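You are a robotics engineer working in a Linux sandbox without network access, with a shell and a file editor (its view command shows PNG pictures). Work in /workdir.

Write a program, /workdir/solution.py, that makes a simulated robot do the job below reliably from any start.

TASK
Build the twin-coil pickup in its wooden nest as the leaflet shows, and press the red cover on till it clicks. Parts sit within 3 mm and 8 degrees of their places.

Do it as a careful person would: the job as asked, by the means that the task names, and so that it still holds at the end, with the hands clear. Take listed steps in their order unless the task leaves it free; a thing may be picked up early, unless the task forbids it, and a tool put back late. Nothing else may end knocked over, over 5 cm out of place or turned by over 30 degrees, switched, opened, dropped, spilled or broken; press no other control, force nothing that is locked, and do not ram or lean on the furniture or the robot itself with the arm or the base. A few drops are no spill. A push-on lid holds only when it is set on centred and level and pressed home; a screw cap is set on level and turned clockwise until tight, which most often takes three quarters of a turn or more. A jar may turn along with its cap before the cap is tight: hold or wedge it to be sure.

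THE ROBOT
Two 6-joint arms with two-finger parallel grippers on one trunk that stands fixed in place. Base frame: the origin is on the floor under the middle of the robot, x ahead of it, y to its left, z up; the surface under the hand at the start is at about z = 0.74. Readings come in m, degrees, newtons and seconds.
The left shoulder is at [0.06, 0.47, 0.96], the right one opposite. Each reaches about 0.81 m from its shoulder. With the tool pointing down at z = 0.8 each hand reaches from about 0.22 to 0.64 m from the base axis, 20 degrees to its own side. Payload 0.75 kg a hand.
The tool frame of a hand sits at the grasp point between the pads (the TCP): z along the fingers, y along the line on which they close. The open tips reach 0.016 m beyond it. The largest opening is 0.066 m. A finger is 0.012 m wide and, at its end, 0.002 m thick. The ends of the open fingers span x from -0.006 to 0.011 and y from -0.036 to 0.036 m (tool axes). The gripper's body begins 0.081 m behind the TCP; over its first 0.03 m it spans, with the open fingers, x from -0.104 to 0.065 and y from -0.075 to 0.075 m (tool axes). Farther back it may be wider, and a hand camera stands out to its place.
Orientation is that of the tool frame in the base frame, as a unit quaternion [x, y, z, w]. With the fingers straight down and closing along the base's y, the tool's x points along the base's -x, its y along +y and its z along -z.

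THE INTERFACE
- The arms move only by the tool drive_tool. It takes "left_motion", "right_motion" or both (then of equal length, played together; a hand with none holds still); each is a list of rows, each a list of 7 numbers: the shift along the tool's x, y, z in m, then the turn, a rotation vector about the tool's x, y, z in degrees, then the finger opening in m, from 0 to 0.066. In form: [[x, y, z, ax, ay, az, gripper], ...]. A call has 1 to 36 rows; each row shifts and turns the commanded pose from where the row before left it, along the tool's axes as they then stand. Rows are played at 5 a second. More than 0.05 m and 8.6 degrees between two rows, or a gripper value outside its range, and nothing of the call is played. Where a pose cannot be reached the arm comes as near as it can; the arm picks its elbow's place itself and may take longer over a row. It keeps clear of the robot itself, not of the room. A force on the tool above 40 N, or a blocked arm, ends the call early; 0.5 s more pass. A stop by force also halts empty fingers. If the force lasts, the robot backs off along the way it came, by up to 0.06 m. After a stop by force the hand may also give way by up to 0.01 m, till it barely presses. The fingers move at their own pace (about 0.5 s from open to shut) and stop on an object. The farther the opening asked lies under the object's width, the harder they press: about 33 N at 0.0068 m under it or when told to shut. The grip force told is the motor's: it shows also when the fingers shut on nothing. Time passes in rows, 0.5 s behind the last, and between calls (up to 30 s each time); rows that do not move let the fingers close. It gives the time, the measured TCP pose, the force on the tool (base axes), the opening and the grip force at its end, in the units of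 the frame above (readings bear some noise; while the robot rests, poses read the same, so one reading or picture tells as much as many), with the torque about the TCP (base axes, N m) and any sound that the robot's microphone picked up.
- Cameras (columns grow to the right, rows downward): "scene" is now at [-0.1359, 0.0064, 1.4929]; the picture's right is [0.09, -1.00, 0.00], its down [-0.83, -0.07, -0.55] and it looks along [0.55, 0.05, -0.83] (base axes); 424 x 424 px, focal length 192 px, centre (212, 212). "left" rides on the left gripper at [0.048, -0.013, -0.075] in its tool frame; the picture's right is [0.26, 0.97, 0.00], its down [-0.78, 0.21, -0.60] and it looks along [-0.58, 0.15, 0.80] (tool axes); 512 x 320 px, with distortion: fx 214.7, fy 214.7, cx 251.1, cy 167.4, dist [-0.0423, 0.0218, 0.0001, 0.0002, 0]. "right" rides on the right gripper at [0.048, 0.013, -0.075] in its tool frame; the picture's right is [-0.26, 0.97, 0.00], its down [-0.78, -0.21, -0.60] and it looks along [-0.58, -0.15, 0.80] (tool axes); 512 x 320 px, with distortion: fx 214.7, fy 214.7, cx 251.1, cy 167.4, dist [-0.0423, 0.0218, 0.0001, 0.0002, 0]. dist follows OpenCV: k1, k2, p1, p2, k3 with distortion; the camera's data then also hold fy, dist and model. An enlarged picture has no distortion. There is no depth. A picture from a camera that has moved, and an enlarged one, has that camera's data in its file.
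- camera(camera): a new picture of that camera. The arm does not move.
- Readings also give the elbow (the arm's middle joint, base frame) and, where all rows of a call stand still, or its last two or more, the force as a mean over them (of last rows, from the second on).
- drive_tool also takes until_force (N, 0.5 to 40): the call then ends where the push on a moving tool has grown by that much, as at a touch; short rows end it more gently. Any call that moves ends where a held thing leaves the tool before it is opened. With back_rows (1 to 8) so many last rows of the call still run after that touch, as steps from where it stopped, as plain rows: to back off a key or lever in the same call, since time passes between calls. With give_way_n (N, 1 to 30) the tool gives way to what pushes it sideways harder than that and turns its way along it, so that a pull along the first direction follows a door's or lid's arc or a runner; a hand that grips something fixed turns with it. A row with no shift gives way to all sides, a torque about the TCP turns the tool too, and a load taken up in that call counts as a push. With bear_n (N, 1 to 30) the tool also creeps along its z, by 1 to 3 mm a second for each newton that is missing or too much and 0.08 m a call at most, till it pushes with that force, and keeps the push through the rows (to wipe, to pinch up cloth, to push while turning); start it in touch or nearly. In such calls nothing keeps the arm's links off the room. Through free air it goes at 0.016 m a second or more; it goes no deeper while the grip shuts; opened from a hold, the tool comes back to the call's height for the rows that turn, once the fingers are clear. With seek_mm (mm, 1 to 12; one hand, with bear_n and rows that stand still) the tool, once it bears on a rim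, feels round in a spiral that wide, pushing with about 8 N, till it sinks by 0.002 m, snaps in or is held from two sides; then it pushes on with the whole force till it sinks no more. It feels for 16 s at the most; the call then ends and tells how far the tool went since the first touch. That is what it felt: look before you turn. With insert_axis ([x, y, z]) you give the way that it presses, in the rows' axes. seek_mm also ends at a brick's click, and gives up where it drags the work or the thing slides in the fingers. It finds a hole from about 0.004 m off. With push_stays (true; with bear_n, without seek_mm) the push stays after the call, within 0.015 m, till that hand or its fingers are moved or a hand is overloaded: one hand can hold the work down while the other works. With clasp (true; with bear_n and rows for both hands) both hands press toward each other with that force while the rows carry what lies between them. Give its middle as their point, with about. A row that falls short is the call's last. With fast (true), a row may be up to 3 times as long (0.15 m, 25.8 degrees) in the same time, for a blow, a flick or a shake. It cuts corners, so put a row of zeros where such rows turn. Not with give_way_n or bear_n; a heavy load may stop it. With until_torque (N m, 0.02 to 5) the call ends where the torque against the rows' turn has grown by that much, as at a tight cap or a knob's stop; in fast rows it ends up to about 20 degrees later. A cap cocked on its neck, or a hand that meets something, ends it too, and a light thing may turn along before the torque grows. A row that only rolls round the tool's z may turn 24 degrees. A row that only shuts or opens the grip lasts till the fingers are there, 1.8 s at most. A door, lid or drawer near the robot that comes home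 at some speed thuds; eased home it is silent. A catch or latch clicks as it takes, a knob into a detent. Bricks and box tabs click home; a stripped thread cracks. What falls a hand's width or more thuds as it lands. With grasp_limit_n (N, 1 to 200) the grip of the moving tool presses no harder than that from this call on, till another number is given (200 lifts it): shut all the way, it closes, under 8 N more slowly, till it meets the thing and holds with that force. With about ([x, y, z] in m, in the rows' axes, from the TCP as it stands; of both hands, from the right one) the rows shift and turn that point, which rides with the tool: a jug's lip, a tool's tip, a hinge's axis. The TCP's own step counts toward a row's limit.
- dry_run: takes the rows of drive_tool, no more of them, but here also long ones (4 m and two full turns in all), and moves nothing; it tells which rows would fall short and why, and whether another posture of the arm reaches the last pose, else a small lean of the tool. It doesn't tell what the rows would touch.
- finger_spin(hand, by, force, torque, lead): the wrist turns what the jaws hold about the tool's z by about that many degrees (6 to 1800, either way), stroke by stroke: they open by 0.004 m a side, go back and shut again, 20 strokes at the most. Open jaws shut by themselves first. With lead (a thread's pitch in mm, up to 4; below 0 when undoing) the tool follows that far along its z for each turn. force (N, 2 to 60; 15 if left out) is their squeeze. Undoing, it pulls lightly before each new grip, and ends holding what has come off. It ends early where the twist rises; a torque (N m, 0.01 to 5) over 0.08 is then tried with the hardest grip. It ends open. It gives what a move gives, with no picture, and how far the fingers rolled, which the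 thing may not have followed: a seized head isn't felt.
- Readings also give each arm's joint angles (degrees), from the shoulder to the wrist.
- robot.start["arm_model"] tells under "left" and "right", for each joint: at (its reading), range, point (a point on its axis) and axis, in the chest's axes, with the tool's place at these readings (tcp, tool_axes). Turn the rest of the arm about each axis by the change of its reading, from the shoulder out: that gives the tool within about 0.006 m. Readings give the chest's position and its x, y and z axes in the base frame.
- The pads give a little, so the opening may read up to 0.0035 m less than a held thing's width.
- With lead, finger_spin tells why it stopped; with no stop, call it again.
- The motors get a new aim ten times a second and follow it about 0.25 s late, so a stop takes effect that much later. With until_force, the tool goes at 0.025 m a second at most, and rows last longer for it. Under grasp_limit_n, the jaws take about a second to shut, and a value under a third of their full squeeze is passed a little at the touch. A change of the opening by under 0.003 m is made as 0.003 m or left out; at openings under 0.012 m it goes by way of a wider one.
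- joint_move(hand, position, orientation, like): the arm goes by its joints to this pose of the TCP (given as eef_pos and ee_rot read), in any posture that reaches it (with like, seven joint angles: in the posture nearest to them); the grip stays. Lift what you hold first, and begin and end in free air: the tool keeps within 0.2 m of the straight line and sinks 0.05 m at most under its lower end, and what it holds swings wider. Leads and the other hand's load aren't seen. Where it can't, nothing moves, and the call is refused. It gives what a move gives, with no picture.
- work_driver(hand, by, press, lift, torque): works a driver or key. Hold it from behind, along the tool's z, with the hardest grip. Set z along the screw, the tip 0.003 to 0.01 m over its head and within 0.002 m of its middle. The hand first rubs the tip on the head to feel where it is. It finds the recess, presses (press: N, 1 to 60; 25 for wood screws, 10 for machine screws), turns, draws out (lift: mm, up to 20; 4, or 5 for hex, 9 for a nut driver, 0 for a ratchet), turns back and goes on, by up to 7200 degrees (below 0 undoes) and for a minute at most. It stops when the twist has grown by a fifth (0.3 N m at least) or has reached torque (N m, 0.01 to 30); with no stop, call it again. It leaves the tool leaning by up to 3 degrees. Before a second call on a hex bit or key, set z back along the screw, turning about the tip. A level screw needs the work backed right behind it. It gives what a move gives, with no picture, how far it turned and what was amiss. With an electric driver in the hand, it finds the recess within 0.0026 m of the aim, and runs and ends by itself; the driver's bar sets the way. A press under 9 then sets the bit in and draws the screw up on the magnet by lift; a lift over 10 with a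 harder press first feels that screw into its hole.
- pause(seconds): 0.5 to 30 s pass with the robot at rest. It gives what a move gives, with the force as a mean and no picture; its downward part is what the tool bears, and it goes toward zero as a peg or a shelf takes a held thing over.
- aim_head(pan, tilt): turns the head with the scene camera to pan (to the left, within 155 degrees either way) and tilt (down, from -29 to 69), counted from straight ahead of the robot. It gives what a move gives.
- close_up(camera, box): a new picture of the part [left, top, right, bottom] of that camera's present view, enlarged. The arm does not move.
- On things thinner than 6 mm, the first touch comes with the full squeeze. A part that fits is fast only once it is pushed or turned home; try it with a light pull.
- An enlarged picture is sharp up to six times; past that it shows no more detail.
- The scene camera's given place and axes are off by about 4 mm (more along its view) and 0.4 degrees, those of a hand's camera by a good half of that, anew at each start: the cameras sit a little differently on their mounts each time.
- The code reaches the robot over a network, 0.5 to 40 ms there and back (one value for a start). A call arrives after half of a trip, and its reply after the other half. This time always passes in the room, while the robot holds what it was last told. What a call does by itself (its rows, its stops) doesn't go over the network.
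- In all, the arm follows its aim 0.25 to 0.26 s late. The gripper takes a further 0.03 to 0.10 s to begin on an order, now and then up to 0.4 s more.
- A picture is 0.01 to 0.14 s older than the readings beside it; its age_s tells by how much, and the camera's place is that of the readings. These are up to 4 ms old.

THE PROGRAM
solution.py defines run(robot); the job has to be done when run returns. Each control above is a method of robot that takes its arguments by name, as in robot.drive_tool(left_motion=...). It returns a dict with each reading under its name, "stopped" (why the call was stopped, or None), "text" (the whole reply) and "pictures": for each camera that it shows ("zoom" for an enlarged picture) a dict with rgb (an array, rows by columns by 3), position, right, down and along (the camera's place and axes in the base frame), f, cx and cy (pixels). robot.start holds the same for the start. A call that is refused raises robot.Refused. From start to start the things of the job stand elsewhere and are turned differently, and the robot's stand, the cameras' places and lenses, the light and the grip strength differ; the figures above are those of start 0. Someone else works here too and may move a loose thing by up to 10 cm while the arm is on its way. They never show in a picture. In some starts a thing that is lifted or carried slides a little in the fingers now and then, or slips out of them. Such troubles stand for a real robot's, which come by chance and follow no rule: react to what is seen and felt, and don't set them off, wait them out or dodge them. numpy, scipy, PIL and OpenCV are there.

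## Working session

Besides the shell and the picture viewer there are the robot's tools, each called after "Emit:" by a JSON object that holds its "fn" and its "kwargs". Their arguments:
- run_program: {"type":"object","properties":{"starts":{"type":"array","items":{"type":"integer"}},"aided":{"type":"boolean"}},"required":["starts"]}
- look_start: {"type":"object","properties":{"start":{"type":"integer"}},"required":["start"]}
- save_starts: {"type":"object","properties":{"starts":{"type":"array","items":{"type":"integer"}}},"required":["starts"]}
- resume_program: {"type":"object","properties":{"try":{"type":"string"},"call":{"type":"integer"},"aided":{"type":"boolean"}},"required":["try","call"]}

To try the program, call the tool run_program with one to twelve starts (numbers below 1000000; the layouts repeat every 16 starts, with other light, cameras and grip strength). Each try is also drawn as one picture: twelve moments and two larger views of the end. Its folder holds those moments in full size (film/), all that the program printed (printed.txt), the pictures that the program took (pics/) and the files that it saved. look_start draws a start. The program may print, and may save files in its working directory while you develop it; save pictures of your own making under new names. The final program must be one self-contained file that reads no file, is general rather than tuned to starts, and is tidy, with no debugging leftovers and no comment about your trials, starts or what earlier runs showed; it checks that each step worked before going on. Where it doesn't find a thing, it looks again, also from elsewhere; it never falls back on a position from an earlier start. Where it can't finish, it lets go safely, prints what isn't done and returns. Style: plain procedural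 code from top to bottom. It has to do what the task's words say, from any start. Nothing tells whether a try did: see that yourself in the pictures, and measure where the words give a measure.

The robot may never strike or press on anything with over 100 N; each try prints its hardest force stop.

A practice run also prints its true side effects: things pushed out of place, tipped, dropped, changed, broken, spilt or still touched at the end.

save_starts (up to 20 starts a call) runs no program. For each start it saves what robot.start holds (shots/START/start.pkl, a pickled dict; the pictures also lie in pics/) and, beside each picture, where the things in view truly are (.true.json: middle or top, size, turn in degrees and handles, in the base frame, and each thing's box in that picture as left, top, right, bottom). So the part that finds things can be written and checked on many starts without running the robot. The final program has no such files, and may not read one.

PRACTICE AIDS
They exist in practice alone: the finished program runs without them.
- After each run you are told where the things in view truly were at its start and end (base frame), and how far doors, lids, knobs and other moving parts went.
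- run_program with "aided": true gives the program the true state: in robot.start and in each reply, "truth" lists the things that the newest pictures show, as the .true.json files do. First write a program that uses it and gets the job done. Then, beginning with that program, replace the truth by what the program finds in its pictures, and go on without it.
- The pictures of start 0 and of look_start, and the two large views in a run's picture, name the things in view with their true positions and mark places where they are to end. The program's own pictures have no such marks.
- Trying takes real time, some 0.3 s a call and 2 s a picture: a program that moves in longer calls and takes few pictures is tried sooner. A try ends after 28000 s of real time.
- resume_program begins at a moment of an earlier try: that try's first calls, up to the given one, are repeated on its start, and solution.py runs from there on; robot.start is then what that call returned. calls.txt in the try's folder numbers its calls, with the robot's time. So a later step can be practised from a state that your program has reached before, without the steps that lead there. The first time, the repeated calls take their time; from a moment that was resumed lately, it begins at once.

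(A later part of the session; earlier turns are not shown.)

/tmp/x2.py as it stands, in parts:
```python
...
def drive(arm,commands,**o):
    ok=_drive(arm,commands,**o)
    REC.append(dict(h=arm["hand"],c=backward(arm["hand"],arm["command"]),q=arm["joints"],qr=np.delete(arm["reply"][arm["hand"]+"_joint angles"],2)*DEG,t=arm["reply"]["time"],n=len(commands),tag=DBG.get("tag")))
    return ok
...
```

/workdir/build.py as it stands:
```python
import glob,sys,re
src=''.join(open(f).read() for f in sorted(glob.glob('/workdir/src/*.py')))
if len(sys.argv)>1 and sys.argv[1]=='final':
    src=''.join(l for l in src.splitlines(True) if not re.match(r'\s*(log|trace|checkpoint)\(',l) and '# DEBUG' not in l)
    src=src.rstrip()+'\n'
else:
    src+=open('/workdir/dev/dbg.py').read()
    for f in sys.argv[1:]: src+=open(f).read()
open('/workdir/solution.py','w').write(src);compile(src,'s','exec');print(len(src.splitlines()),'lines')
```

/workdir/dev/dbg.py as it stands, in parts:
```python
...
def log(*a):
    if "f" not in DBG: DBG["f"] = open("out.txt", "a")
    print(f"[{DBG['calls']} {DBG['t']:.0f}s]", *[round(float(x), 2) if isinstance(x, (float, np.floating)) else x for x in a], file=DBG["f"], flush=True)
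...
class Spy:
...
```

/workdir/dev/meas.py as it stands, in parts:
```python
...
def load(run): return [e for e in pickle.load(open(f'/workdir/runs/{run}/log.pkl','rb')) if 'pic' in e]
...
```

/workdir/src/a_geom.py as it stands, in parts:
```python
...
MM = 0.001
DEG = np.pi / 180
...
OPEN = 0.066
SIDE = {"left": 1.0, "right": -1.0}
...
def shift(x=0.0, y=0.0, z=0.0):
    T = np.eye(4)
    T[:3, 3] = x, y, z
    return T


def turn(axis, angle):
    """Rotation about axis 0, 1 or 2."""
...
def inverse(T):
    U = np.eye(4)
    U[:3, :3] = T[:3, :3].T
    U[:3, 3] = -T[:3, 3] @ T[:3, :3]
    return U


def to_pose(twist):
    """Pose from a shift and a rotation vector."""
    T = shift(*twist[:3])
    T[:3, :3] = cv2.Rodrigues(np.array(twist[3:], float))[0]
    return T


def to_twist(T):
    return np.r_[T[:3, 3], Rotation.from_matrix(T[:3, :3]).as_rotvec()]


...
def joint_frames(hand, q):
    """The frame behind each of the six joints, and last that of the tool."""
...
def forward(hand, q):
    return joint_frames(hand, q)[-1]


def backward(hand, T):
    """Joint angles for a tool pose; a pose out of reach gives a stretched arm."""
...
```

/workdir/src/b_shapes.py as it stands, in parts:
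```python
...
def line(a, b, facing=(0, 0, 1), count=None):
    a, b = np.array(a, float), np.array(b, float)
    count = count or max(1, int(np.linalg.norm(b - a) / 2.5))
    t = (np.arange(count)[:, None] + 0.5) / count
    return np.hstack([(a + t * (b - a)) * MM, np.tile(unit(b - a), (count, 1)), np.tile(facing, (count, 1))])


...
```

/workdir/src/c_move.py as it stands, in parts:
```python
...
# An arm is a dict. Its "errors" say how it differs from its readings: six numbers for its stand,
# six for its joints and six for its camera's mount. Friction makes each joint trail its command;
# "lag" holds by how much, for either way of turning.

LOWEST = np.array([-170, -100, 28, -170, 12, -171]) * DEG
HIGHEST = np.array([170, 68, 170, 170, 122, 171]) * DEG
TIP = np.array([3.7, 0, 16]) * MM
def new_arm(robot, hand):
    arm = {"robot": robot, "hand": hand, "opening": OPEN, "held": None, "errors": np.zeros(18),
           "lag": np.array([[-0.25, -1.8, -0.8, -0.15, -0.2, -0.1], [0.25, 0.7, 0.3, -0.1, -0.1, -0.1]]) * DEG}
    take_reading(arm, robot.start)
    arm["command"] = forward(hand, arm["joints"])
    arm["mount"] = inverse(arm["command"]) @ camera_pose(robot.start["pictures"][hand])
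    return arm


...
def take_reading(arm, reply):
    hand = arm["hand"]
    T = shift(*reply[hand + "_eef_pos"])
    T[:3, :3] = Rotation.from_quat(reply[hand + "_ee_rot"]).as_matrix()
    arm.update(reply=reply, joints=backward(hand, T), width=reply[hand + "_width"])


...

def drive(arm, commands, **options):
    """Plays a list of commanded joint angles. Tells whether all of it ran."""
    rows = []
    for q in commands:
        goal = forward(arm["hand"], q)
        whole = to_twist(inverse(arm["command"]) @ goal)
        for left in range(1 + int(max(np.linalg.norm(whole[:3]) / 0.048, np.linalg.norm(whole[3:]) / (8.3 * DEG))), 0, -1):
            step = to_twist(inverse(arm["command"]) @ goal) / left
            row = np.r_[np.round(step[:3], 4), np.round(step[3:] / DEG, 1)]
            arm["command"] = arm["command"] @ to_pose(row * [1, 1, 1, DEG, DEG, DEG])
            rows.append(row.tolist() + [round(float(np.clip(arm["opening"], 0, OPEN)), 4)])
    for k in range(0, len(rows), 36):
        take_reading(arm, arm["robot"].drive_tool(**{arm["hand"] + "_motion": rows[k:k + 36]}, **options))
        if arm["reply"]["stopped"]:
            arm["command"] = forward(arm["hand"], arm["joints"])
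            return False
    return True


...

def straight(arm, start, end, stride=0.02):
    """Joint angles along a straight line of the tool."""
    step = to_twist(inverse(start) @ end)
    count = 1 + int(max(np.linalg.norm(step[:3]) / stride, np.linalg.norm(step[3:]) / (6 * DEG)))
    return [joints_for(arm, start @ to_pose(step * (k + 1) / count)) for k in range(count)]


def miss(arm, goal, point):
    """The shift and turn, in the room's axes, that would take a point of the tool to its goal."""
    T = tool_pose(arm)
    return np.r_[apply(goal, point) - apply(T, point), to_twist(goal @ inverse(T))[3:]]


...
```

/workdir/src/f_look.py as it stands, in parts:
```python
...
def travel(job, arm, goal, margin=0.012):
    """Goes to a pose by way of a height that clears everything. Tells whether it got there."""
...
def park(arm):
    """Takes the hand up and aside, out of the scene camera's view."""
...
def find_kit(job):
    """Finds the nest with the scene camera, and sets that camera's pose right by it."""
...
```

```bash
cd /workdir && cat >> dev/off.py <<'EOF'
def scatter(sets,w=260,h=240,title=''):
    im=np.full((h,w,3),255,np.uint8);A=np.vstack([np.c_[x,y] for x,y in sets]);lo,hi=A.min(0),A.max(0)+1e-9
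    f=lambda p:(int(10+(p[0]-lo[0])/(hi[0]-lo[0])*(w-20)),int(h-10-(p[1]-lo[1])/(hi[1]-lo[1])*(h-30)))
    cv2.line(im,f((0,lo[1])),f((0,hi[1])),(200,200,200));cv2.line(im,f((lo[0],0)),f((hi[0],0)),(200,200,200))
    for (x,y),c in zip(sets,[(255,0,0),(0,0,255),(0,150,0),(0,0,0)]):
        for p in zip(x,y): cv2.circle(im,f(p),2,c,-1)
    cv2.putText(im,f'{title} x {lo[0]:.2f}..{hi[0]:.2f} y {lo[1]:.2f}..{hi[1]:.2f}',(2,12),0,.38,(0,0,0));return im
def jac(h,q):
    frames = joint_frames(h,q)
    axes = [F[:3, 1] if j in (1, 2, 4) else -SIDE[h] * F[:3, 2] for j, F in enumerate(frames[:6])]
    return np.array([np.r_[np.cross(a, frames[-1][:3,3] - F[:3, 3]), a] for a, F in zip(axes, frames)]).T
EOF
cat > /tmp/a1.py <<'EOF'
exec(open('/workdir/dev/off.py').read())
rows=[]
for i,run in enumerate(['010_start0','010_start18','011_start0']):
    L=pickle.load(open(f'/workdir/runs/{run}/log.pkl','rb'));DD=[]
    for h in SIDE:
        D=[]
        for e in L:
            if 'q' in e and e['h']==h:
                a={'hand':h};take_reading(a,e['r']);q=a['joints']
                D.append(np.r_[(e['q']-q)/DEG,-jac(h,q).T@np.r_[e['r'][h+'_force'],e['r'][h+'_wrist_torque']]])
        if len(D): DD.append(np.array(D))
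    rows.append(np.hstack([scatter([(D[:,j],D[:,6+j]) for D in DD],title=f'j{j+1}') for j in range(6)]))
cv2.imwrite('/tmp/p.png',np.vstack(rows))
EOF
python3 /tmp/a1.py
```

```text
(no output)
```

View /tmp/p.png

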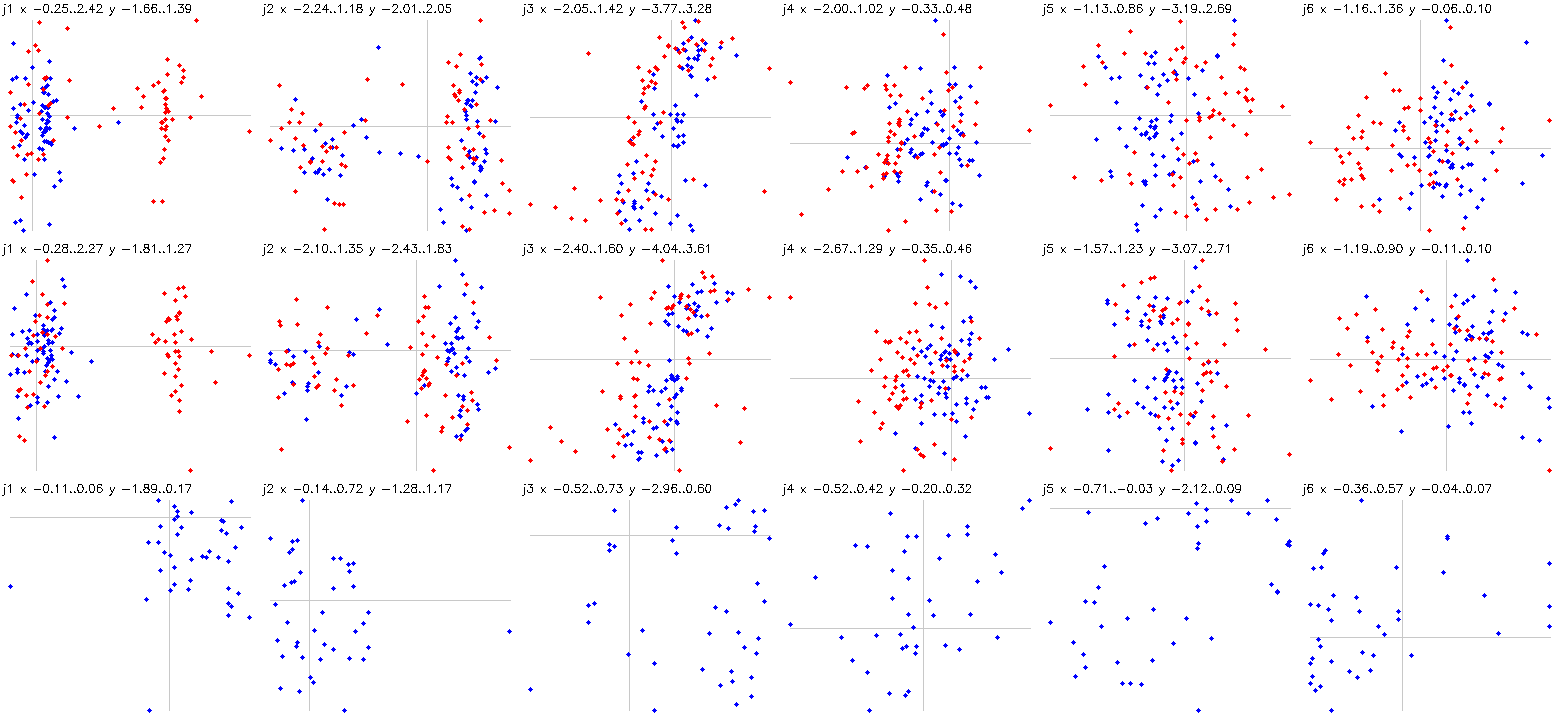

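```bash
cd /workdir && cat > /tmp/a2.py <<'EOF'
exec(open('/workdir/dev/off.py').read())
R=pickle.load(open('/workdir/runs/015_start3/rec.pkl','rb'))
I=[k for k in range(1,len(R)) if R[k]['tag'] in tuple('ABCD')]
E=np.array([R[k]['c']-R[k-1]['q'] for k in I])/DEG;D=np.array([R[k]['q']-R[k-1]['q'] for k in I])/DEG;C=np.array([R[k]['c']-R[k-1]['c'] for k in I])/DEG
S=np.repeat([MM,DEG],3)
def d(a,b):
    A,B=forward('left',a),forward('left',b);return np.r_[A[:3,3]-B[:3,3],to_twist(A@inverse(B))[3:]]/S
CC=np.array([d(R[k]['c'],R[k-1]['c']) for k in I]);DD=np.array([d(R[k]['q'],R[k-1]['q']) for k in I])
cv2.imwrite('/tmp/p.png',np.vstack([np.hstack([scatter([(X[:,j],Y[:,j])],title=f'j{j+1}') for j in range(6)]) for X,Y in((E,D),(C,D),(CC,DD))]))
r=D-C;print(np.corrcoef(r.T),r.std(0));r=DD-CC;print(np.corrcoef(r.T),r.std(0))
EOF
python3 /tmp/a2.py
```

```text
[[ 1.   -0.05 -0.   -0.24 -0.13  0.25]
 [-0.05  1.   -0.5  -0.1   0.55  0.09]
 [-0.   -0.5   1.    0.14 -0.57 -0.13]
 [-0.24 -0.1   0.14  1.   -0.22 -0.85]
 [-0.13  0.55 -0.57 -0.22  1.    0.18]
 [ 0.25  0.09 -0.13 -0.85  0.18  1.  ]] [0.05 0.15 0.18 0.26 0.26 0.31]
[[ 1.   -0.5   0.64 -0.55 -0.83  0.24]
 [-0.5   1.   -0.61  0.81  0.61  0.09]
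 [ 0.64 -0.61  1.   -0.66 -0.69  0.04]
 [-0.55  0.81 -0.66  1.    0.67  0.03]
 [-0.83  0.61 -0.69  0.67  1.   -0.08]
 [ 0.24  0.09  0.04  0.03 -0.08  1.  ]] [0.78 0.72 1.26 0.21 0.25 0.17]
```

View /tmp/p.png

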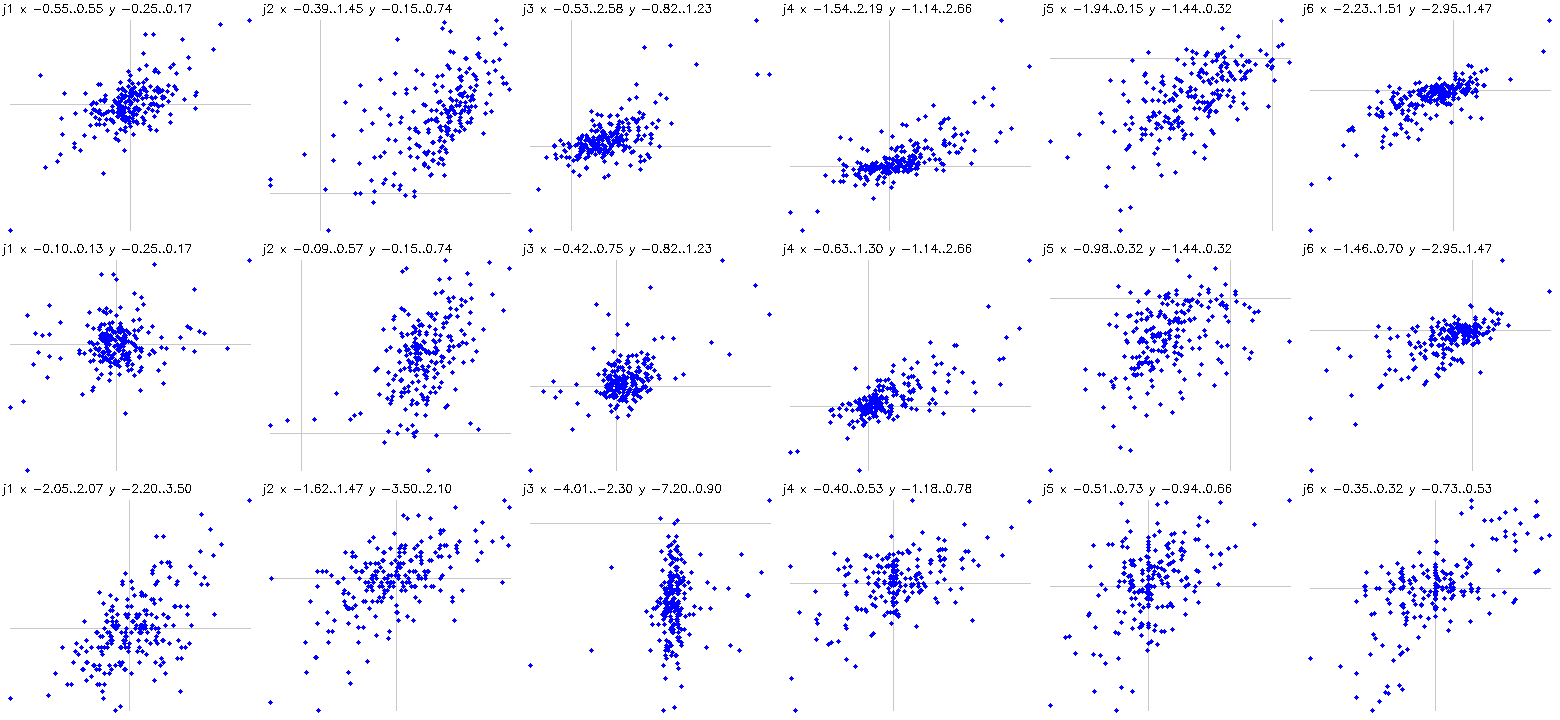

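```bash
cd /workdir && cat > /tmp/x3.py <<'EOF'
def run(robot):
    robot=Spy(robot)
    job={"robot":robot,"arms":{h:new_arm(robot,h) for h in SIDE},"things":[],"built":[]}
    for a in job["arms"].values(): park(a)
    find_kit(job)
    h="left";arm=job["arms"][h]
    T0=shift(z=.05)@forward(h,np.array([32,52.8,48.4,7,71.4,137])*DEG)
    B=lambda T:backward(h,T)
    def seq(tag,f,n=12):
        travel(job,arm,shift(z=.03)@T0);drive(arm,[B(T0)]*3);E=[]
        for k in range(1,n+1):
            drive(arm,[B(T) for T in f(k)]);E.append((B(arm["command"])-arm["joints"])/DEG)
        log(tag,"\n",np.array(E).T)
    dn=lambda k:shift(z=-.003*k)@T0
    seq("down",lambda k:[dn(k)]*2)
    seq("down+roll",lambda k:[dn(k)@turn(2,.1*k*DEG)]*2)
    seq("roll",lambda k:[T0@turn(2,.1*k*DEG)]*2,20)
    seq("down+dither",lambda k:[dn(k)@turn(2,a*DEG) for a in (2,0,2,0,2,0,0)])
    seq("side+dither",lambda k:[shift(x=.0002*k)@T0@turn(2,a*DEG) for a in (2,0,2,0,2,0,0)])
    seq("same excursion",lambda k:[shift(z=a*MM)@T0 for a in (6,3,0,0)])
    seq("side excursion",lambda k:[shift(x=.0002*k,z=a*MM)@T0 for a in (6,3,0,0)])
    seq("side big excursion",lambda k:[shift(x=.0002*k,z=a*MM)@T0 for a in (30,30,15,0,0,0)])
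EOF
python3 build.py /tmp/x3.py
```

```text
1023 lines
```

Emit:
{"fn": "run_program", "kwargs": {"starts": [3], "aided": true}}

```text
start 3: the program ran to its end; ended at 187 s after 126 calls; force stops 0; side effects: none; picture: runs/016_start3/film.png
truly, at the start (base frame, m): green pickup base middle [0.34, 0.219, 0.752], turned 48.0 degrees; grey bar magnet middle [0.413, 0.125, 0.744], turned -129.0 degrees; wound coil middle [0.35, -0.103, 0.747], turned -132.0 degrees; grey bar magnet middle [0.48, -0.082, 0.744], turned 159.0 degrees; wound coil middle [0.596, -0.107, 0.747], turned 64.0 degrees; steel pole piece middle [0.327, 0.02, 0.75], turned 55.0 degrees; steel pole piece middle [0.397, 0.0, 0.75], turned -157.0 degrees; steel pole piece middle [0.334, 0.123, 0.75], turned -49.0 degrees; steel pole piece middle [0.46, 0.296, 0.75], turned -36.0 degrees; steel pole piece middle [0.308, -0.019, 0.75], turned 18.0 degrees; steel pole piece middle [0.406, 0.037, 0.75], turned 112.0 degrees; steel pole piece middle [0.6, 0.289, 0.75], turned -60.0 degrees; steel pole piece middle [0.424, -0.147, 0.75], turned -45.0 degrees; red pickup cover middle [0.615, 0.078, 0.754], turned 122.0 degrees; silver knurled nut middle [0.375, 0.355, 0.744], turned -90.0 degrees; silver knurled nut middle [0.435, 0.355, 0.744], turned -90.0 degrees
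truly, at the end (base frame, m): green pickup base middle [0.34, 0.219, 0.752], turned 48.0 degrees; grey bar magnet middle [0.413, 0.125, 0.744], turned -129.0 degrees; wound coil middle [0.35, -0.103, 0.747], turned -132.0 degrees; grey bar magnet middle [0.48, -0.082, 0.744], turned 159.0 degrees; wound coil middle [0.596, -0.107, 0.747], turned 64.0 degrees; steel pole piece middle [0.327, 0.02, 0.75], turned 55.0 degrees; steel pole piece middle [0.397, 0.0, 0.75], turned -157.0 degrees; steel pole piece middle [0.334, 0.123, 0.75], turned -49.0 degrees; steel pole piece middle [0.46, 0.296, 0.75], turned -36.0 degrees; steel pole piece middle [0.308, -0.019, 0.75], turned 18.0 degrees; steel pole piece middle [0.406, 0.037, 0.75], turned 112.0 degrees; steel pole piece middle [0.6, 0.289, 0.75], turned -60.0 degrees; steel pole piece middle [0.424, -0.147, 0.75], turned -45.0 degrees; red pickup cover middle [0.615, 0.078, 0.754], turned 122.0 degrees; red jack nut middle [0.555, 0.355, 0.744], turned -90.0 degrees; silver knurled nut middle [0.495, 0.355, 0.744], turned -90.0 degrees
truly, parts that move: brown carton left bottom flap turns from 90 (shut) to 0 (open) degrees: 0 at the start, 0 to 0 on the way, 0 at the end; brown carton front bottom flap turns from 90 (shut) to 0 (open) degrees: 0 at the start, 0 to 0 on the way, 0 at the end
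```

```bash
cd /workdir && cat runs/016_start3/out.txt
```

```text
[20 33s] down 
 [[-0.15 -0.15 -0.12 -0.13 -0.13 -0.13 -0.09 -0.12 -0.11 -0.07 -0.08 -0.04]
 [-0.83 -0.78 -0.77 -0.54 -0.34 -0.45 -0.32 -0.18 -0.23 -0.12  0.04  0.16]
 [ 0.75  0.46  0.85  0.23  0.39  1.15  1.22  1.15  1.62  1.04  0.94  0.79]
 [ 0.12  0.12  0.12  0.11  0.1   0.07 -0.07  0.04  0.05 -0.08  0.03 -0.11]
 [-0.68 -0.45 -0.73 -0.34 -0.6  -0.79 -0.75 -0.7  -1.01 -0.67 -0.61 -0.49]
 [-0.32 -0.3  -0.31 -0.27 -0.15 -0.19 -0.23 -0.28 -0.31 -0.2  -0.15 -0.06]]
[34 48s] down+roll 
 [[ 0.22  0.24  0.24  0.23  0.19  0.2   0.19  0.14  0.13  0.12  0.13  0.12]
 [-0.8  -0.7  -0.69 -0.48 -0.5  -0.22 -0.3  -0.23 -0.1   0.15  0.2  -0.  ]
 [ 0.73  0.55  0.3   0.26  0.78  0.86  1.59  1.4   1.63  0.75  1.1   1.56]
 [-0.32 -0.32 -0.33 -0.34 -0.23 -0.23 -0.22 -0.16 -0.18 -0.18 -0.2  -0.2 ]
 [-0.2  -0.12 -0.02 -0.06 -0.31 -0.68 -1.21 -0.74 -0.89 -0.37 -0.79 -0.93]
 [ 0.03 -0.13  0.05 -0.07 -0.27 -0.24 -0.42 -0.31 -0.35 -0.4  -0.12 -0.25]]
[56 70s] roll 
 [[ 0.07  0.06  0.06  0.06  0.07  0.08  0.07  0.11  0.09  0.09  0.09  0.09  0.08  0.09  0.09  0.1   0.09  0.09  0.09  0.1 ]
 [-0.9  -0.78 -0.86 -0.91 -0.93 -0.88 -0.86 -0.84 -0.91 -0.88 -0.85 -0.98 -0.95 -0.93 -0.9  -0.76 -0.81 -0.87 -0.86 -0.74]
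 [ 1.3   1.22  1.41  1.53  0.9   0.78  0.69  0.63  0.64  0.56  0.48  0.72  0.66  0.61  0.55  0.52  0.64  0.79  0.81  0.57]
 [ 0.13 -0.12 -0.12 -0.12 -0.16 -0.16 -0.16 -0.28 -0.18 -0.18 -0.18 -0.19 -0.19 -0.19 -0.19 -0.21 -0.21 -0.21 -0.21 -0.25]
 [-0.83 -0.92 -1.03 -1.09 -0.47 -0.39 -0.33 -0.3  -0.24 -0.2  -0.16 -0.4  -0.37 -0.34 -0.31 -0.43 -0.51 -0.61 -0.62 -0.41]
 [-0.5  -0.17 -0.28 -0.39 -0.07 -0.16 -0.26 -0.3  -0.17 -0.27 -0.27 -0.07 -0.17 -0.26 -0.36 -0.14 -0.25 -0.28 -0.38 -0.12]]
[70 97s] down+dither 
 [[ 0.04 -0.01  0.01  0.01  0.04  0.01  0.    0.04  0.03  0.01  0.02  0.05]
 [-0.15 -0.07 -0.17 -0.06 -0.   -0.02 -0.02  0.08 -0.41 -0.35 -0.24 -0.07]
 [ 0.45  0.57  0.86  0.61  0.45  0.86  0.77  0.47  0.98  0.41  0.67  0.57]
 [-0.27 -0.12 -0.11 -0.14 -0.13 -0.28 -0.27 -0.25 -0.12 -0.14 -0.23 -0.24]
 [-0.36 -0.52 -0.83 -0.33 -0.35 -0.53 -0.43 -0.58 -0.59 -0.09 -0.45 -0.54]
 [ 0.56  0.15  0.14  0.09  0.06  0.24  0.09  0.29  0.18  0.23 -0.04  0.24]]
[84 124s] side+dither 
 [[ 0.05  0.1   0.06  0.01  0.03 -0.01 -0.03  0.    0.01 -0.01  0.02  0.01]
 [-0.4  -0.27 -0.39 -0.56 -0.33 -0.25 -0.26 -0.25 -0.2  -0.26 -0.1  -0.12]
 [ 1.31  1.05  0.95  0.78  0.53  0.39  1.07  1.02  0.    0.93  0.29  0.04]
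 [-0.05 -0.2  -0.16 -0.18 -0.16 -0.29 -0.04 -0.18 -0.2  -0.06 -0.32 -0.21]
 [-1.08 -0.74 -0.74 -0.29 -0.5  -0.33 -0.84 -0.83  0.24 -0.72 -0.15  0.24]
 [ 0.04  0.14 -0.05  0.11  0.12  0.11 -0.17  0.2   0.17  0.02  0.21  0.16]]
[98 144s] same excursion 
 [[ 0.12  0.09  0.06  0.09  0.1   0.06  0.1   0.09  0.11  0.11  0.1   0.09]
 [-0.9  -0.84 -0.96 -0.89 -0.97 -0.95 -1.01 -0.86 -1.04 -0.95 -0.86 -0.82]
 [ 0.69  1.72  0.97  0.83  0.87  1.07  1.15  0.47  0.61  0.47  0.56  0.56]
 [-0.24 -0.18 -0.15 -0.25 -0.25 -0.15 -0.26 -0.27 -0.25 -0.25 -0.22 -0.25]
 [-0.43 -0.83 -0.41 -0.59 -0.43 -0.53 -0.68 -0.15 -0.34 -0.28 -0.69 -0.38]
 [-0.07 -0.04  0.    0.03 -0.1  -0.01  0.03  0.09  0.09  0.1   0.05  0.06]]
[112 163s] side excursion 
 [[ 0.05  0.08  0.08  0.06  0.04  0.    0.02  0.03  0.02 -0.03 -0.02 -0.02]
 [-0.48 -0.32 -0.17 -0.22 -0.44 -0.18 -0.13  0.04  0.05 -0.1   0.19 -0.37]
 [ 0.42  0.55  1.19  1.28  1.21  1.55  1.04  0.54  0.46  1.33  0.97  1.52]
 [ 0.09 -0.05 -0.09 -0.06 -0.04 -0.07 -0.08 -0.09 -0.07 -0.04  0.02 -0.05]
 [-0.31 -0.4  -0.62 -0.88 -0.81 -0.95 -0.5  -0.16 -0.32 -1.15 -0.51 -0.96]
 [-0.12 -0.1  -0.06 -0.1  -0.19 -0.18 -0.1  -0.15 -0.16 -0.21 -0.17 -0.19]]
[126 187s] side big excursion 
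 [[ 0.01 -0.06 -0.05 -0.06 -0.02 -0.02 -0.01  0.15  0.14  0.07  0.07  0.14]
 [-0.01 -0.18 -0.02 -0.14  0.11 -0.21 -1.05 -2.09 -2.16 -1.76 -1.6  -1.59]
 [ 0.5   0.51  0.92  1.12  0.44  1.05  2.05  1.48  1.3  -0.29  0.85 -0.31]
 [-0.2  -0.04 -0.09 -0.07 -0.1  -0.08 -0.16 -0.21 -0.27 -0.14 -0.18 -0.26]
 [-0.33 -0.36 -0.48 -0.67 -0.14 -0.42 -0.93 -0.62 -0.7   0.15 -0.57 -0.15]
 [ 0.1  -0.14 -0.1  -0.13  0.07 -0.13 -0.25  0.12 -0.19 -0.06 -0.11  0.16]]
```

```bash
cd /workdir && cat > /tmp/x3.py <<'EOF'
def run(robot):
    robot=Spy(robot)
    job={"robot":robot,"arms":{h:new_arm(robot,h) for h in SIDE},"things":[],"built":[]}
    for a in job["arms"].values(): park(a)
    find_kit(job)
    h="left";arm=job["arms"][h]
    T0=shift(z=.05)@forward(h,np.array([32,52.8,48.4,7,71.4,137])*DEG)
    B=lambda T:backward(h,T)
    travel(job,arm,T0)
    e=lambda:(B(arm["command"])/DEG-np.delete(arm["reply"][h+"_joint angles"],2))
    for tag in("exc","jm"):
      for k in range(5):
        if tag=="exc": drive(arm,[B(shift(z=a*MM)@T0) for a in (6,3,0,0)])
        else:
            for T in (T0@turn(2,3*DEG),T0):
                take_reading(arm,robot.joint_move(hand=h,position=T[:3,3].tolist(),orientation=Rotation.from_matrix(T[:3,:3]).as_quat().tolist(),like=np.insert(B(T)/DEG,2,0).tolist()));arm["command"]=T
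        E=[e()]
        for s in (1,4,20): take_reading(arm,robot.pause(seconds=s));E.append(e())
        log(tag,*E)
EOF
python3 build.py /tmp/x3.py
```

```text
1020 lines
```

Emit:
{"fn": "run_program", "kwargs": {"starts": [3], "aided": true}}

```text
start 3: the program ran to its end; ended at 300 s after 52 calls; force stops 0; side effects: none; picture: runs/017_start3/film.png
truly, at the start (base frame, m): green pickup base middle [0.34, 0.219, 0.752], turned 48.0 degrees; grey bar magnet middle [0.413, 0.125, 0.744], turned -129.0 degrees; wound coil middle [0.35, -0.103, 0.747], turned -132.0 degrees; grey bar magnet middle [0.48, -0.082, 0.744], turned 159.0 degrees; wound coil middle [0.596, -0.107, 0.747], turned 64.0 degrees; steel pole piece middle [0.327, 0.02, 0.75], turned 55.0 degrees; steel pole piece middle [0.397, 0.0, 0.75], turned -157.0 degrees; steel pole piece middle [0.334, 0.123, 0.75], turned -49.0 degrees; steel pole piece middle [0.46, 0.296, 0.75], turned -36.0 degrees; steel pole piece middle [0.308, -0.019, 0.75], turned 18.0 degrees; steel pole piece middle [0.406, 0.037, 0.75], turned 112.0 degrees; steel pole piece middle [0.6, 0.289, 0.75], turned -60.0 degrees; steel pole piece middle [0.424, -0.147, 0.75], turned -45.0 degrees; red pickup cover middle [0.615, 0.078, 0.754], turned 122.0 degrees; silver knurled nut middle [0.375, 0.355, 0.744], turned -90.0 degrees; silver knurled nut middle [0.435, 0.355, 0.744], turned -90.0 degrees
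truly, at the end (base frame, m): green pickup base middle [0.34, 0.219, 0.752], turned 48.0 degrees; grey bar magnet middle [0.413, 0.125, 0.744], turned -129.0 degrees; wound coil middle [0.35, -0.103, 0.747], turned -132.0 degrees; grey bar magnet middle [0.48, -0.082, 0.744], turned 159.0 degrees; wound coil middle [0.596, -0.107, 0.747], turned 64.0 degrees; steel pole piece middle [0.327, 0.02, 0.75], turned 55.0 degrees; steel pole piece middle [0.397, 0.0, 0.75], turned -157.0 degrees; steel pole piece middle [0.334, 0.123, 0.75], turned -49.0 degrees; steel pole piece middle [0.46, 0.296, 0.75], turned -36.0 degrees; steel pole piece middle [0.308, -0.019, 0.75], turned 18.0 degrees; steel pole piece middle [0.406, 0.037, 0.75], turned 112.0 degrees; steel pole piece middle [0.6, 0.289, 0.75], turned -60.0 degrees; steel pole piece middle [0.424, -0.147, 0.75], turned -45.0 degrees; red pickup cover middle [0.615, 0.078, 0.754], turned 122.0 degrees; red jack nut middle [0.555, 0.355, 0.744], turned -90.0 degrees; silver knurled nut middle [0.495, 0.355, 0.744], turned -90.0 degrees
truly, parts that move: brown carton left bottom flap turns from 90 (shut) to 0 (open) degrees: 0 at the start, 0 to 0 on the way, 0 at the end
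```

```bash
cd /workdir && cat runs/017_start3/out.txt
```

```text
[11 48s] exc [-0.1  -0.95  0.47  0.15 -0.19 -0.  ] [-0.1  -0.95  0.07 -0.05  0.01 -0.  ] [-0.1  -0.85 -0.13 -0.05  0.01  0.1 ] [-0.1  -0.65 -0.33 -0.15  0.11  0.1 ]
[15 76s] exc [ 0.   -0.55  0.57 -0.15 -0.29  0.1 ] [ 0.   -0.55  0.47 -0.15 -0.29  0.1 ] [ 0.   -0.55  0.37 -0.15 -0.19  0.1 ] [ 0.   -0.55  0.37 -0.15 -0.19  0.1 ]
[19 104s] exc [ 0.   -0.55  0.27 -0.15 -0.09  0.1 ] [ 0.   -0.55  0.27 -0.15 -0.09  0.1 ] [ 0.   -0.55  0.07 -0.15 -0.09  0.1 ] [ 0.   -0.45 -0.13 -0.15  0.01  0.1 ]
[23 132s] exc [ 0.   -0.45  0.07 -0.15 -0.19  0.1 ] [ 0.   -0.45  0.07 -0.15 -0.19  0.1 ] [ 0.   -0.45  0.17 -0.15 -0.19  0.1 ] [ 0.   -0.45  0.17 -0.15 -0.09  0.2 ]
[27 160s] exc [ 0.   -0.45  0.17 -0.15  0.01  0.1 ] [ 0.   -0.45  0.07 -0.15  0.01  0.1 ] [ 0.   -0.45 -0.03 -0.15  0.01  0.1 ] [ 0.   -0.35 -0.23 -0.15  0.11  0.2 ]
[32 188s] jm [-0.   -0.32 -0.37 -0.04  0.04  0.15] [-0.   -0.52 -0.37 -0.04 -0.06  0.15] [-0.   -0.62 -0.27 -0.04 -0.06  0.15] [-0.   -0.92 -0.07 -0.04 -0.16  0.15]
[37 216s] jm [-0.   -1.02 -0.37  0.06  0.24  0.55] [-0.   -1.02 -0.47  0.06  0.34  0.45] [-0.   -1.02 -0.57 -0.04  0.34  0.45] [-0.   -1.02 -0.77 -0.04  0.44  0.45]
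[42 244s] jm [-0.   -1.02 -0.77  0.06  0.44  0.45] [-0.   -1.02 -0.77  0.06  0.44  0.35] [-0.   -1.02 -0.87  0.06  0.44  0.35] [-0.   -1.02 -0.97  0.06  0.44  0.35]
[47 272s] jm [-0.   -1.02 -0.67 -0.14  0.14  0.55] [-0.   -1.02 -0.67 -0.14  0.24  0.55] [-0.   -1.02 -0.67 -0.04  0.24  0.55] [ 0.1  -1.12 -0.57 -0.04  0.14  0.55]
[52 300s] jm [-0.   -1.12 -0.27  0.06  0.14  0.45] [ 0.1  -1.12 -0.37  0.06  0.24  0.25] [ 0.1  -1.12 -0.47 -0.04  0.24  0.15] [ 0.1  -1.12 -0.67 -0.04  0.34  0.15]
```

```bash
cd /workdir && python3 - <<'EOF'
s=open('src/c_move.py').read()
a=s.index('def drive(');b=s.index('def straight(')
s=s[:a]+'''def take_stock(arm):
    """After a stop the robot's command is unknown; this sets it to where the hand is."""
    arm["command"] = forward(arm["hand"], arm["joints"])
    try:
        take_reading(arm, arm["robot"].joint_move(hand=arm["hand"], position=arm["command"][:3, 3].tolist(),
                                                  orientation=Rotation.from_matrix(arm["command"][:3, :3]).as_quat().tolist(),
                                                  like=np.insert(arm["joints"] / DEG, 2, 0).tolist()))
    except arm["robot"].Refused:
        log("joint_move refused")
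        pass


def drive(arm, commands, **options):
    """Plays a list of commanded joint angles, rounded as the robot does it. Tells whether all of it ran."""
    rows = []
    for q in commands:
        goal = forward(arm["hand"], np.clip(q, LOWEST - SPARE, HIGHEST + SPARE))
        whole = to_twist(inverse(arm["command"]) @ goal)
        for left in range(1 + int(max(np.linalg.norm(whole[:3]) / 0.048, np.linalg.norm(whole[3:]) / (8.3 * DEG))), 0, -1):
            step = to_twist(inverse(arm["command"]) @ goal) / left
            row = np.r_[np.round(step[:3], 4), np.round(step[3:] / DEG, 1)]
            arm["command"] = arm["command"] @ to_pose(row * [1, 1, 1, DEG, DEG, DEG])
            rows.append(row.tolist() + [round(float(np.clip(arm["opening"], 0, OPEN)), 4)])
    for k in range(0, len(rows), 36):
        reply = arm["robot"].drive_tool(**{arm["hand"] + "_motion": rows[k:k + 36]}, **options)
        take_reading(arm, reply)
        arm["heard"] += reply["text"]
        if reply["stopped"] or "out of reach" in reply["text"]:
            take_stock(arm)
            return False
    return True


def follow(arm, path, rest=0):
    """Takes the joints along a path, each led by its lag."""
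    way, before, commands = np.zeros(6), arm["joints"], []
    for q in path:
        way = np.where(np.abs(q - before) > 0.05 * DEG, np.sign(q - before), way)
        commands.append(q - SAG + way * LAG)
        before = q
    return drive(arm, commands + commands[-1:] * rest)


'''+s[b:]
s=s.replace(''',
           "lag": np.array([[-0.25, -1.8, -0.8, -0.15, -0.2, -0.1], [0.25, 0.7, 0.3, -0.1, -0.1, -0.1]]) * DEG}''',', "heard": ""}')
s=s.replace('''Friction makes each joint trail its command;
# "lag" holds by how much, for either way of turning.''','Each joint sags under its command and trails it.')
s=s.replace('TIP = ','''SPARE = np.array([3, 2.5, 8, 3, 6, 3]) * DEG
SAG = np.array([0, 0.6, 0, 0.15, 0.2, 0]) * DEG
LAG = np.array([0.15, 1.15, 0.4, 0, 0.1, 0]) * DEG
TIP = ''').replace('-100, 28,','-100, 32,').replace('170, 68,','170, 66.5,').replace("arm.update(reply=reply, ","arm.update(")
open('src/c_move.py','w').write(s)
EOF
cat > /tmp/x3.py <<'EOF'
def run(robot):
    robot=Spy(robot)
    job={"robot":robot,"arms":{h:new_arm(robot,h) for h in SIDE},"things":[],"built":[]}
    for a in job["arms"].values(): park(a)
    find_kit(job)
    h="right";arm=job["arms"][h]
    for el in (60,50,44,40,36,32,28):
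        q=np.array([46,74-el*.5,el,18,67,128])*DEG
        T=forward(h,q)
        for z in (.04,0,.04,0):
            travel(job,arm,shift(z=z)@T);log(el,z,arm["joints"]/DEG,(backward(h,arm["command"])-arm["joints"])/DEG,miss(arm,shift(z=z)@T,TIP)[:3]/MM)
    for k in range(2):
        take_stock(arm);log("stock",(backward(h,arm["command"])-arm["joints"])/DEG)
        for z in (.04,0):
            travel(job,arm,shift(z=z)@T);log(el,z,arm["joints"]/DEG,(backward(h,arm["command"])-arm["joints"])/DEG,miss(arm,shift(z=z)@T,TIP)[:3]/MM)
EOF
python3 build.py /tmp/x3.py
```

```text
1026 lines
```

Emit:
{"fn": "run_program", "kwargs": {"starts": [3], "aided": true}}

```text
start 3: the program ran to its end; ended at 100 s after 40 calls; force stops 0; side effects: none; picture: runs/018_start3/film.png
truly, at the start (base frame, m): green pickup base middle [0.34, 0.219, 0.752], turned 48.0 degrees; grey bar magnet middle [0.413, 0.125, 0.744], turned -129.0 degrees; wound coil middle [0.35, -0.103, 0.747], turned -132.0 degrees; grey bar magnet middle [0.48, -0.082, 0.744], turned 159.0 degrees; wound coil middle [0.596, -0.107, 0.747], turned 64.0 degrees; steel pole piece middle [0.327, 0.02, 0.75], turned 55.0 degrees; steel pole piece middle [0.397, 0.0, 0.75], turned -157.0 degrees; steel pole piece middle [0.334, 0.123, 0.75], turned -49.0 degrees; steel pole piece middle [0.46, 0.296, 0.75], turned -36.0 degrees; steel pole piece middle [0.308, -0.019, 0.75], turned 18.0 degrees; steel pole piece middle [0.406, 0.037, 0.75], turned 112.0 degrees; steel pole piece middle [0.6, 0.289, 0.75], turned -60.0 degrees; steel pole piece middle [0.424, -0.147, 0.75], turned -45.0 degrees; red pickup cover middle [0.615, 0.078, 0.754], turned 122.0 degrees; silver knurled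 nut middle [0.375, 0.355, 0.744], turned -90.0 degrees; silver knurled nut middle [0.435, 0.355, 0.744], turned -90.0 degrees
truly, at the end (base frame, m): green pickup base middle [0.34, 0.219, 0.752], turned 48.0 degrees; grey bar magnet middle [0.413, 0.125, 0.744], turned -129.0 degrees; wound coil middle [0.35, -0.103, 0.747], turned -132.0 degrees; grey bar magnet middle [0.48, -0.082, 0.744], turned 159.0 degrees; wound coil middle [0.596, -0.107, 0.747], turned 64.0 degrees; steel pole piece middle [0.327, 0.02, 0.75], turned 55.0 degrees; steel pole piece middle [0.397, 0.0, 0.75], turned -157.0 degrees; steel pole piece middle [0.334, 0.123, 0.75], turned -49.0 degrees; steel pole piece middle [0.46, 0.296, 0.75], turned -36.0 degrees; steel pole piece middle [0.308, -0.019, 0.75], turned 18.0 degrees; steel pole piece middle [0.406, 0.037, 0.75], turned 112.0 degrees; steel pole piece middle [0.6, 0.289, 0.75], turned -60.0 degrees; steel pole piece middle [0.424, -0.147, 0.75], turned -45.0 degrees; red pickup cover middle [0.615, 0.078, 0.754], turned 122.0 degrees; tapered control panel middle [0.37, 0.5, 0.751], turned -90.0 degrees; silver knurled nut middle [0.375, 0.355, 0.744], turned -90.0 degrees
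truly, parts that move: brown carton left bottom flap turns from 90 (shut) to 0 (open) degrees: 0 at the start, 0 to 0 on the way, 0 at the end
```

```bash
cd /workdir && cat runs/018_start3/out.txt
```

```text
[7 20s] 60 0.04 [ 45.98  42.34  55.12  16.83  73.15 129.93] [ 0.16  0.23  0.34  0.36 -0.65  0.08] [-2.3   0.18 -0.41]
[8 22s] 60 0 [ 45.88  43.64  60.43  17.87  67.08 128.02] [ 0.13  0.91 -0.03 -0.06 -0.37  0.01] [-0.03  2.25 -1.03]
[9 24s] 60 0.04 [ 45.96  42.28  55.93  17.23  72.55 129.8 ] [ 0.2  -2.   -0.49 -0.09  0.19  0.2 ] [-0.83  0.24  2.96]
[10 26s] 60 0 [ 46.05  44.32  59.12  17.47  67.84 128.52] [-0.04  0.23  1.26  0.33 -1.11 -0.48] [-0.93  0.34 -0.77]
[11 29s] 50 0.04 [ 46.    48.11  44.48  17.22  73.17 129.75] [-0.01  0.11 -0.04 -0.09 -0.14  0.34] [-0.65 -0.44  2.68]
[12 31s] 50 0 [ 46.04  48.97  50.51  17.83  66.39 128.  ] [-0.02  0.58 -0.12 -0.05  0.31  0.05] [-0.24  0.26  2.48]
[13 34s] 50 0.04 [ 45.97  47.84  45.4   17.47  72.75 129.85] [ 0.04 -1.83 -1.16 -0.38  0.46  0.35] [0.69 0.46 4.77]
[14 36s] 50 0 [ 46.01  49.17  49.8   17.74  67.38 127.97] [-0.01  0.32  0.72  0.13 -0.8  -0.01] [0.17 1.04 1.23]
[15 38s] 44 0.04 [ 46.04  51.67  36.68  16.73  74.08 130.77] [-0.03  0.2   0.55  0.34 -0.47 -0.46] [-1.94 -0.18 -1.28]
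[16 41s] 44 0 [ 46.05  52.    44.13  17.22  66.85 128.64] [-0.05  0.53  0.32  0.64 -0.18 -0.62] [-1.46  1.5   1.48]
[17 43s] 44 0.04 [ 46.05  51.52  37.93  16.81  73.16 130.39] [-0.07 -1.9  -0.79  0.31  0.52 -0.18] [-1.31  0.24  3.93]
[18 45s] 44 0 [ 46.2   53.02  42.31  17.62  67.88 128.55] [-0.2  -0.46  2.08  0.23 -1.18 -0.53] [-0.19 -2.13  1.95]
[19 48s] 40 0.04 [ 46.2   55.02  31.    16.8   74.75 130.78] [-0.22 -0.52  1.04  0.29 -0.58 -0.39] [-0.27 -1.9   3.85]
[20 50s] 40 0 [ 45.94  54.73  39.54  17.63  67.23 128.42] [-0.08 -2.5   0.9   0.19 -0.58 -0.41] [-1.16  1.36  5.99]
[21 53s] 40 0.04 [ 45.93  55.05  31.06  16.61  74.7  130.83] [ 0.08 -2.82  0.93  0.38 -0.5  -0.34] [-3.26  0.53  4.57]
[22 55s] 40 0 [ 45.96  54.45  39.92  17.38  66.97 128.6 ] [ 0.04 -2.18  0.41  0.45 -0.22 -0.55] [-1.65  1.97  5.31]
[23 58s] 36 0.04 [ 45.96  57.65  25.78  16.85  75.13 130.87] [ 0.06 -0.24  0.48  0.07 -0.13 -0.1 ] [-2.23 -0.27  3.6 ]
[24 60s] 36 0 [ 45.96  56.92  35.27  17.62  67.51 128.52] [ 0.05 -2.75  1.28  0.21 -0.93 -0.54] [-0.72  1.46  6.91]
[25 63s] 36 0.04 [ 45.93  57.64  25.65  17.13  75.56 130.57] [ 0.09 -1.43  0.73 -0.21 -0.65  0.1 ] [-0.91  0.03  2.91]
[26 65s] 36 0 [ 45.96  56.77  35.46  17.69  67.45 128.08] [ 0.05 -2.59  1.1   0.14 -0.87 -0.1 ] [-0.39  1.45  6.2 ]
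[27 68s] 32 0.04 [ 45.98  61.04  24.1   16.8   76.76 131.32] [ 0.01  0.32 -0.23  0.08  0.07 -0.1 ] [ 8.77 10.38 37.4 ]
[28 71s] 32 0 [ 45.96  58.84  31.5   17.81  67.18 128.36] [ 0.04 -2.63  1.    0.09 -0.55 -0.34] [-0.68  0.81  6.94]
[29 74s] 32 0.04 [ 45.99  61.6   22.9   16.65  77.25 131.51] [-0.   -0.21  0.93  0.24 -0.4  -0.29] [ 7.83  9.88 36.9 ]
[30 76s] 32 0 [ 45.96  59.    30.9   17.45  68.02 128.72] [ 0.03 -2.8   1.6   0.46 -1.39 -0.73] [-0.46  2.21  6.44]
[31 79s] 28 0.04 [ 45.95  63.83  25.46  16.81  77.81 131.69] [ 0.05  1.27 -1.37 -0.07  0.66  0.06] [24.51 26.77 82.34]
[32 82s] 28 0 [ 46.08  60.58  27.8   17.26  67.24 128.79] [-0.07 -2.38  0.67  0.54 -0.61 -0.76] [-0.27  1.72  6.78]
[33 85s] 28 0.04 [ 45.8   65.61  22.31  16.83  78.9  131.41] [ 0.19 -0.53  1.82 -0.07 -0.46  0.37] [21.4  25.52 84.01]
[34 87s] 28 0 [ 45.91  61.88  25.57  17.46  68.7  128.7 ] [ 0.23 -3.64  2.86  0.46 -2.02 -0.75] [-0.92  2.16  9.02]
[35 88s] stock [ 0.02 -0.34 -0.62 -0.16  0.2   0.22]
[36 91s] 28 0.04 [ 45.86  65.56  26.93  16.87  77.04 131.18] [ 0.14 -0.48 -2.79 -0.14  1.37  0.62] [ 28.21  31.98 109.87]
[37 93s] 28 0 [ 45.84  61.43  28.57  17.62  67.4  128.28] [ 0.15 -3.13 -0.27  0.27 -0.63 -0.32] [ 1.45  5.74 21.9 ]
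[38 94s] stock [-0.04 -0.41 -0.27  0.02 -0.03  0.05]
[39 97s] 28 0.04 [ 45.98  66.96  21.64  16.57  79.6  132.2 ] [ 0.01 -1.71  2.16  0.19 -0.96 -0.35] [24.68 27.1  96.08]
[40 100s] 28 0 [ 45.92  62.12  27.01  17.7   67.8  128.28] [ 0.08 -3.86  1.35  0.13 -1.07 -0.29] [ 0.72  3.05 20.02]
```

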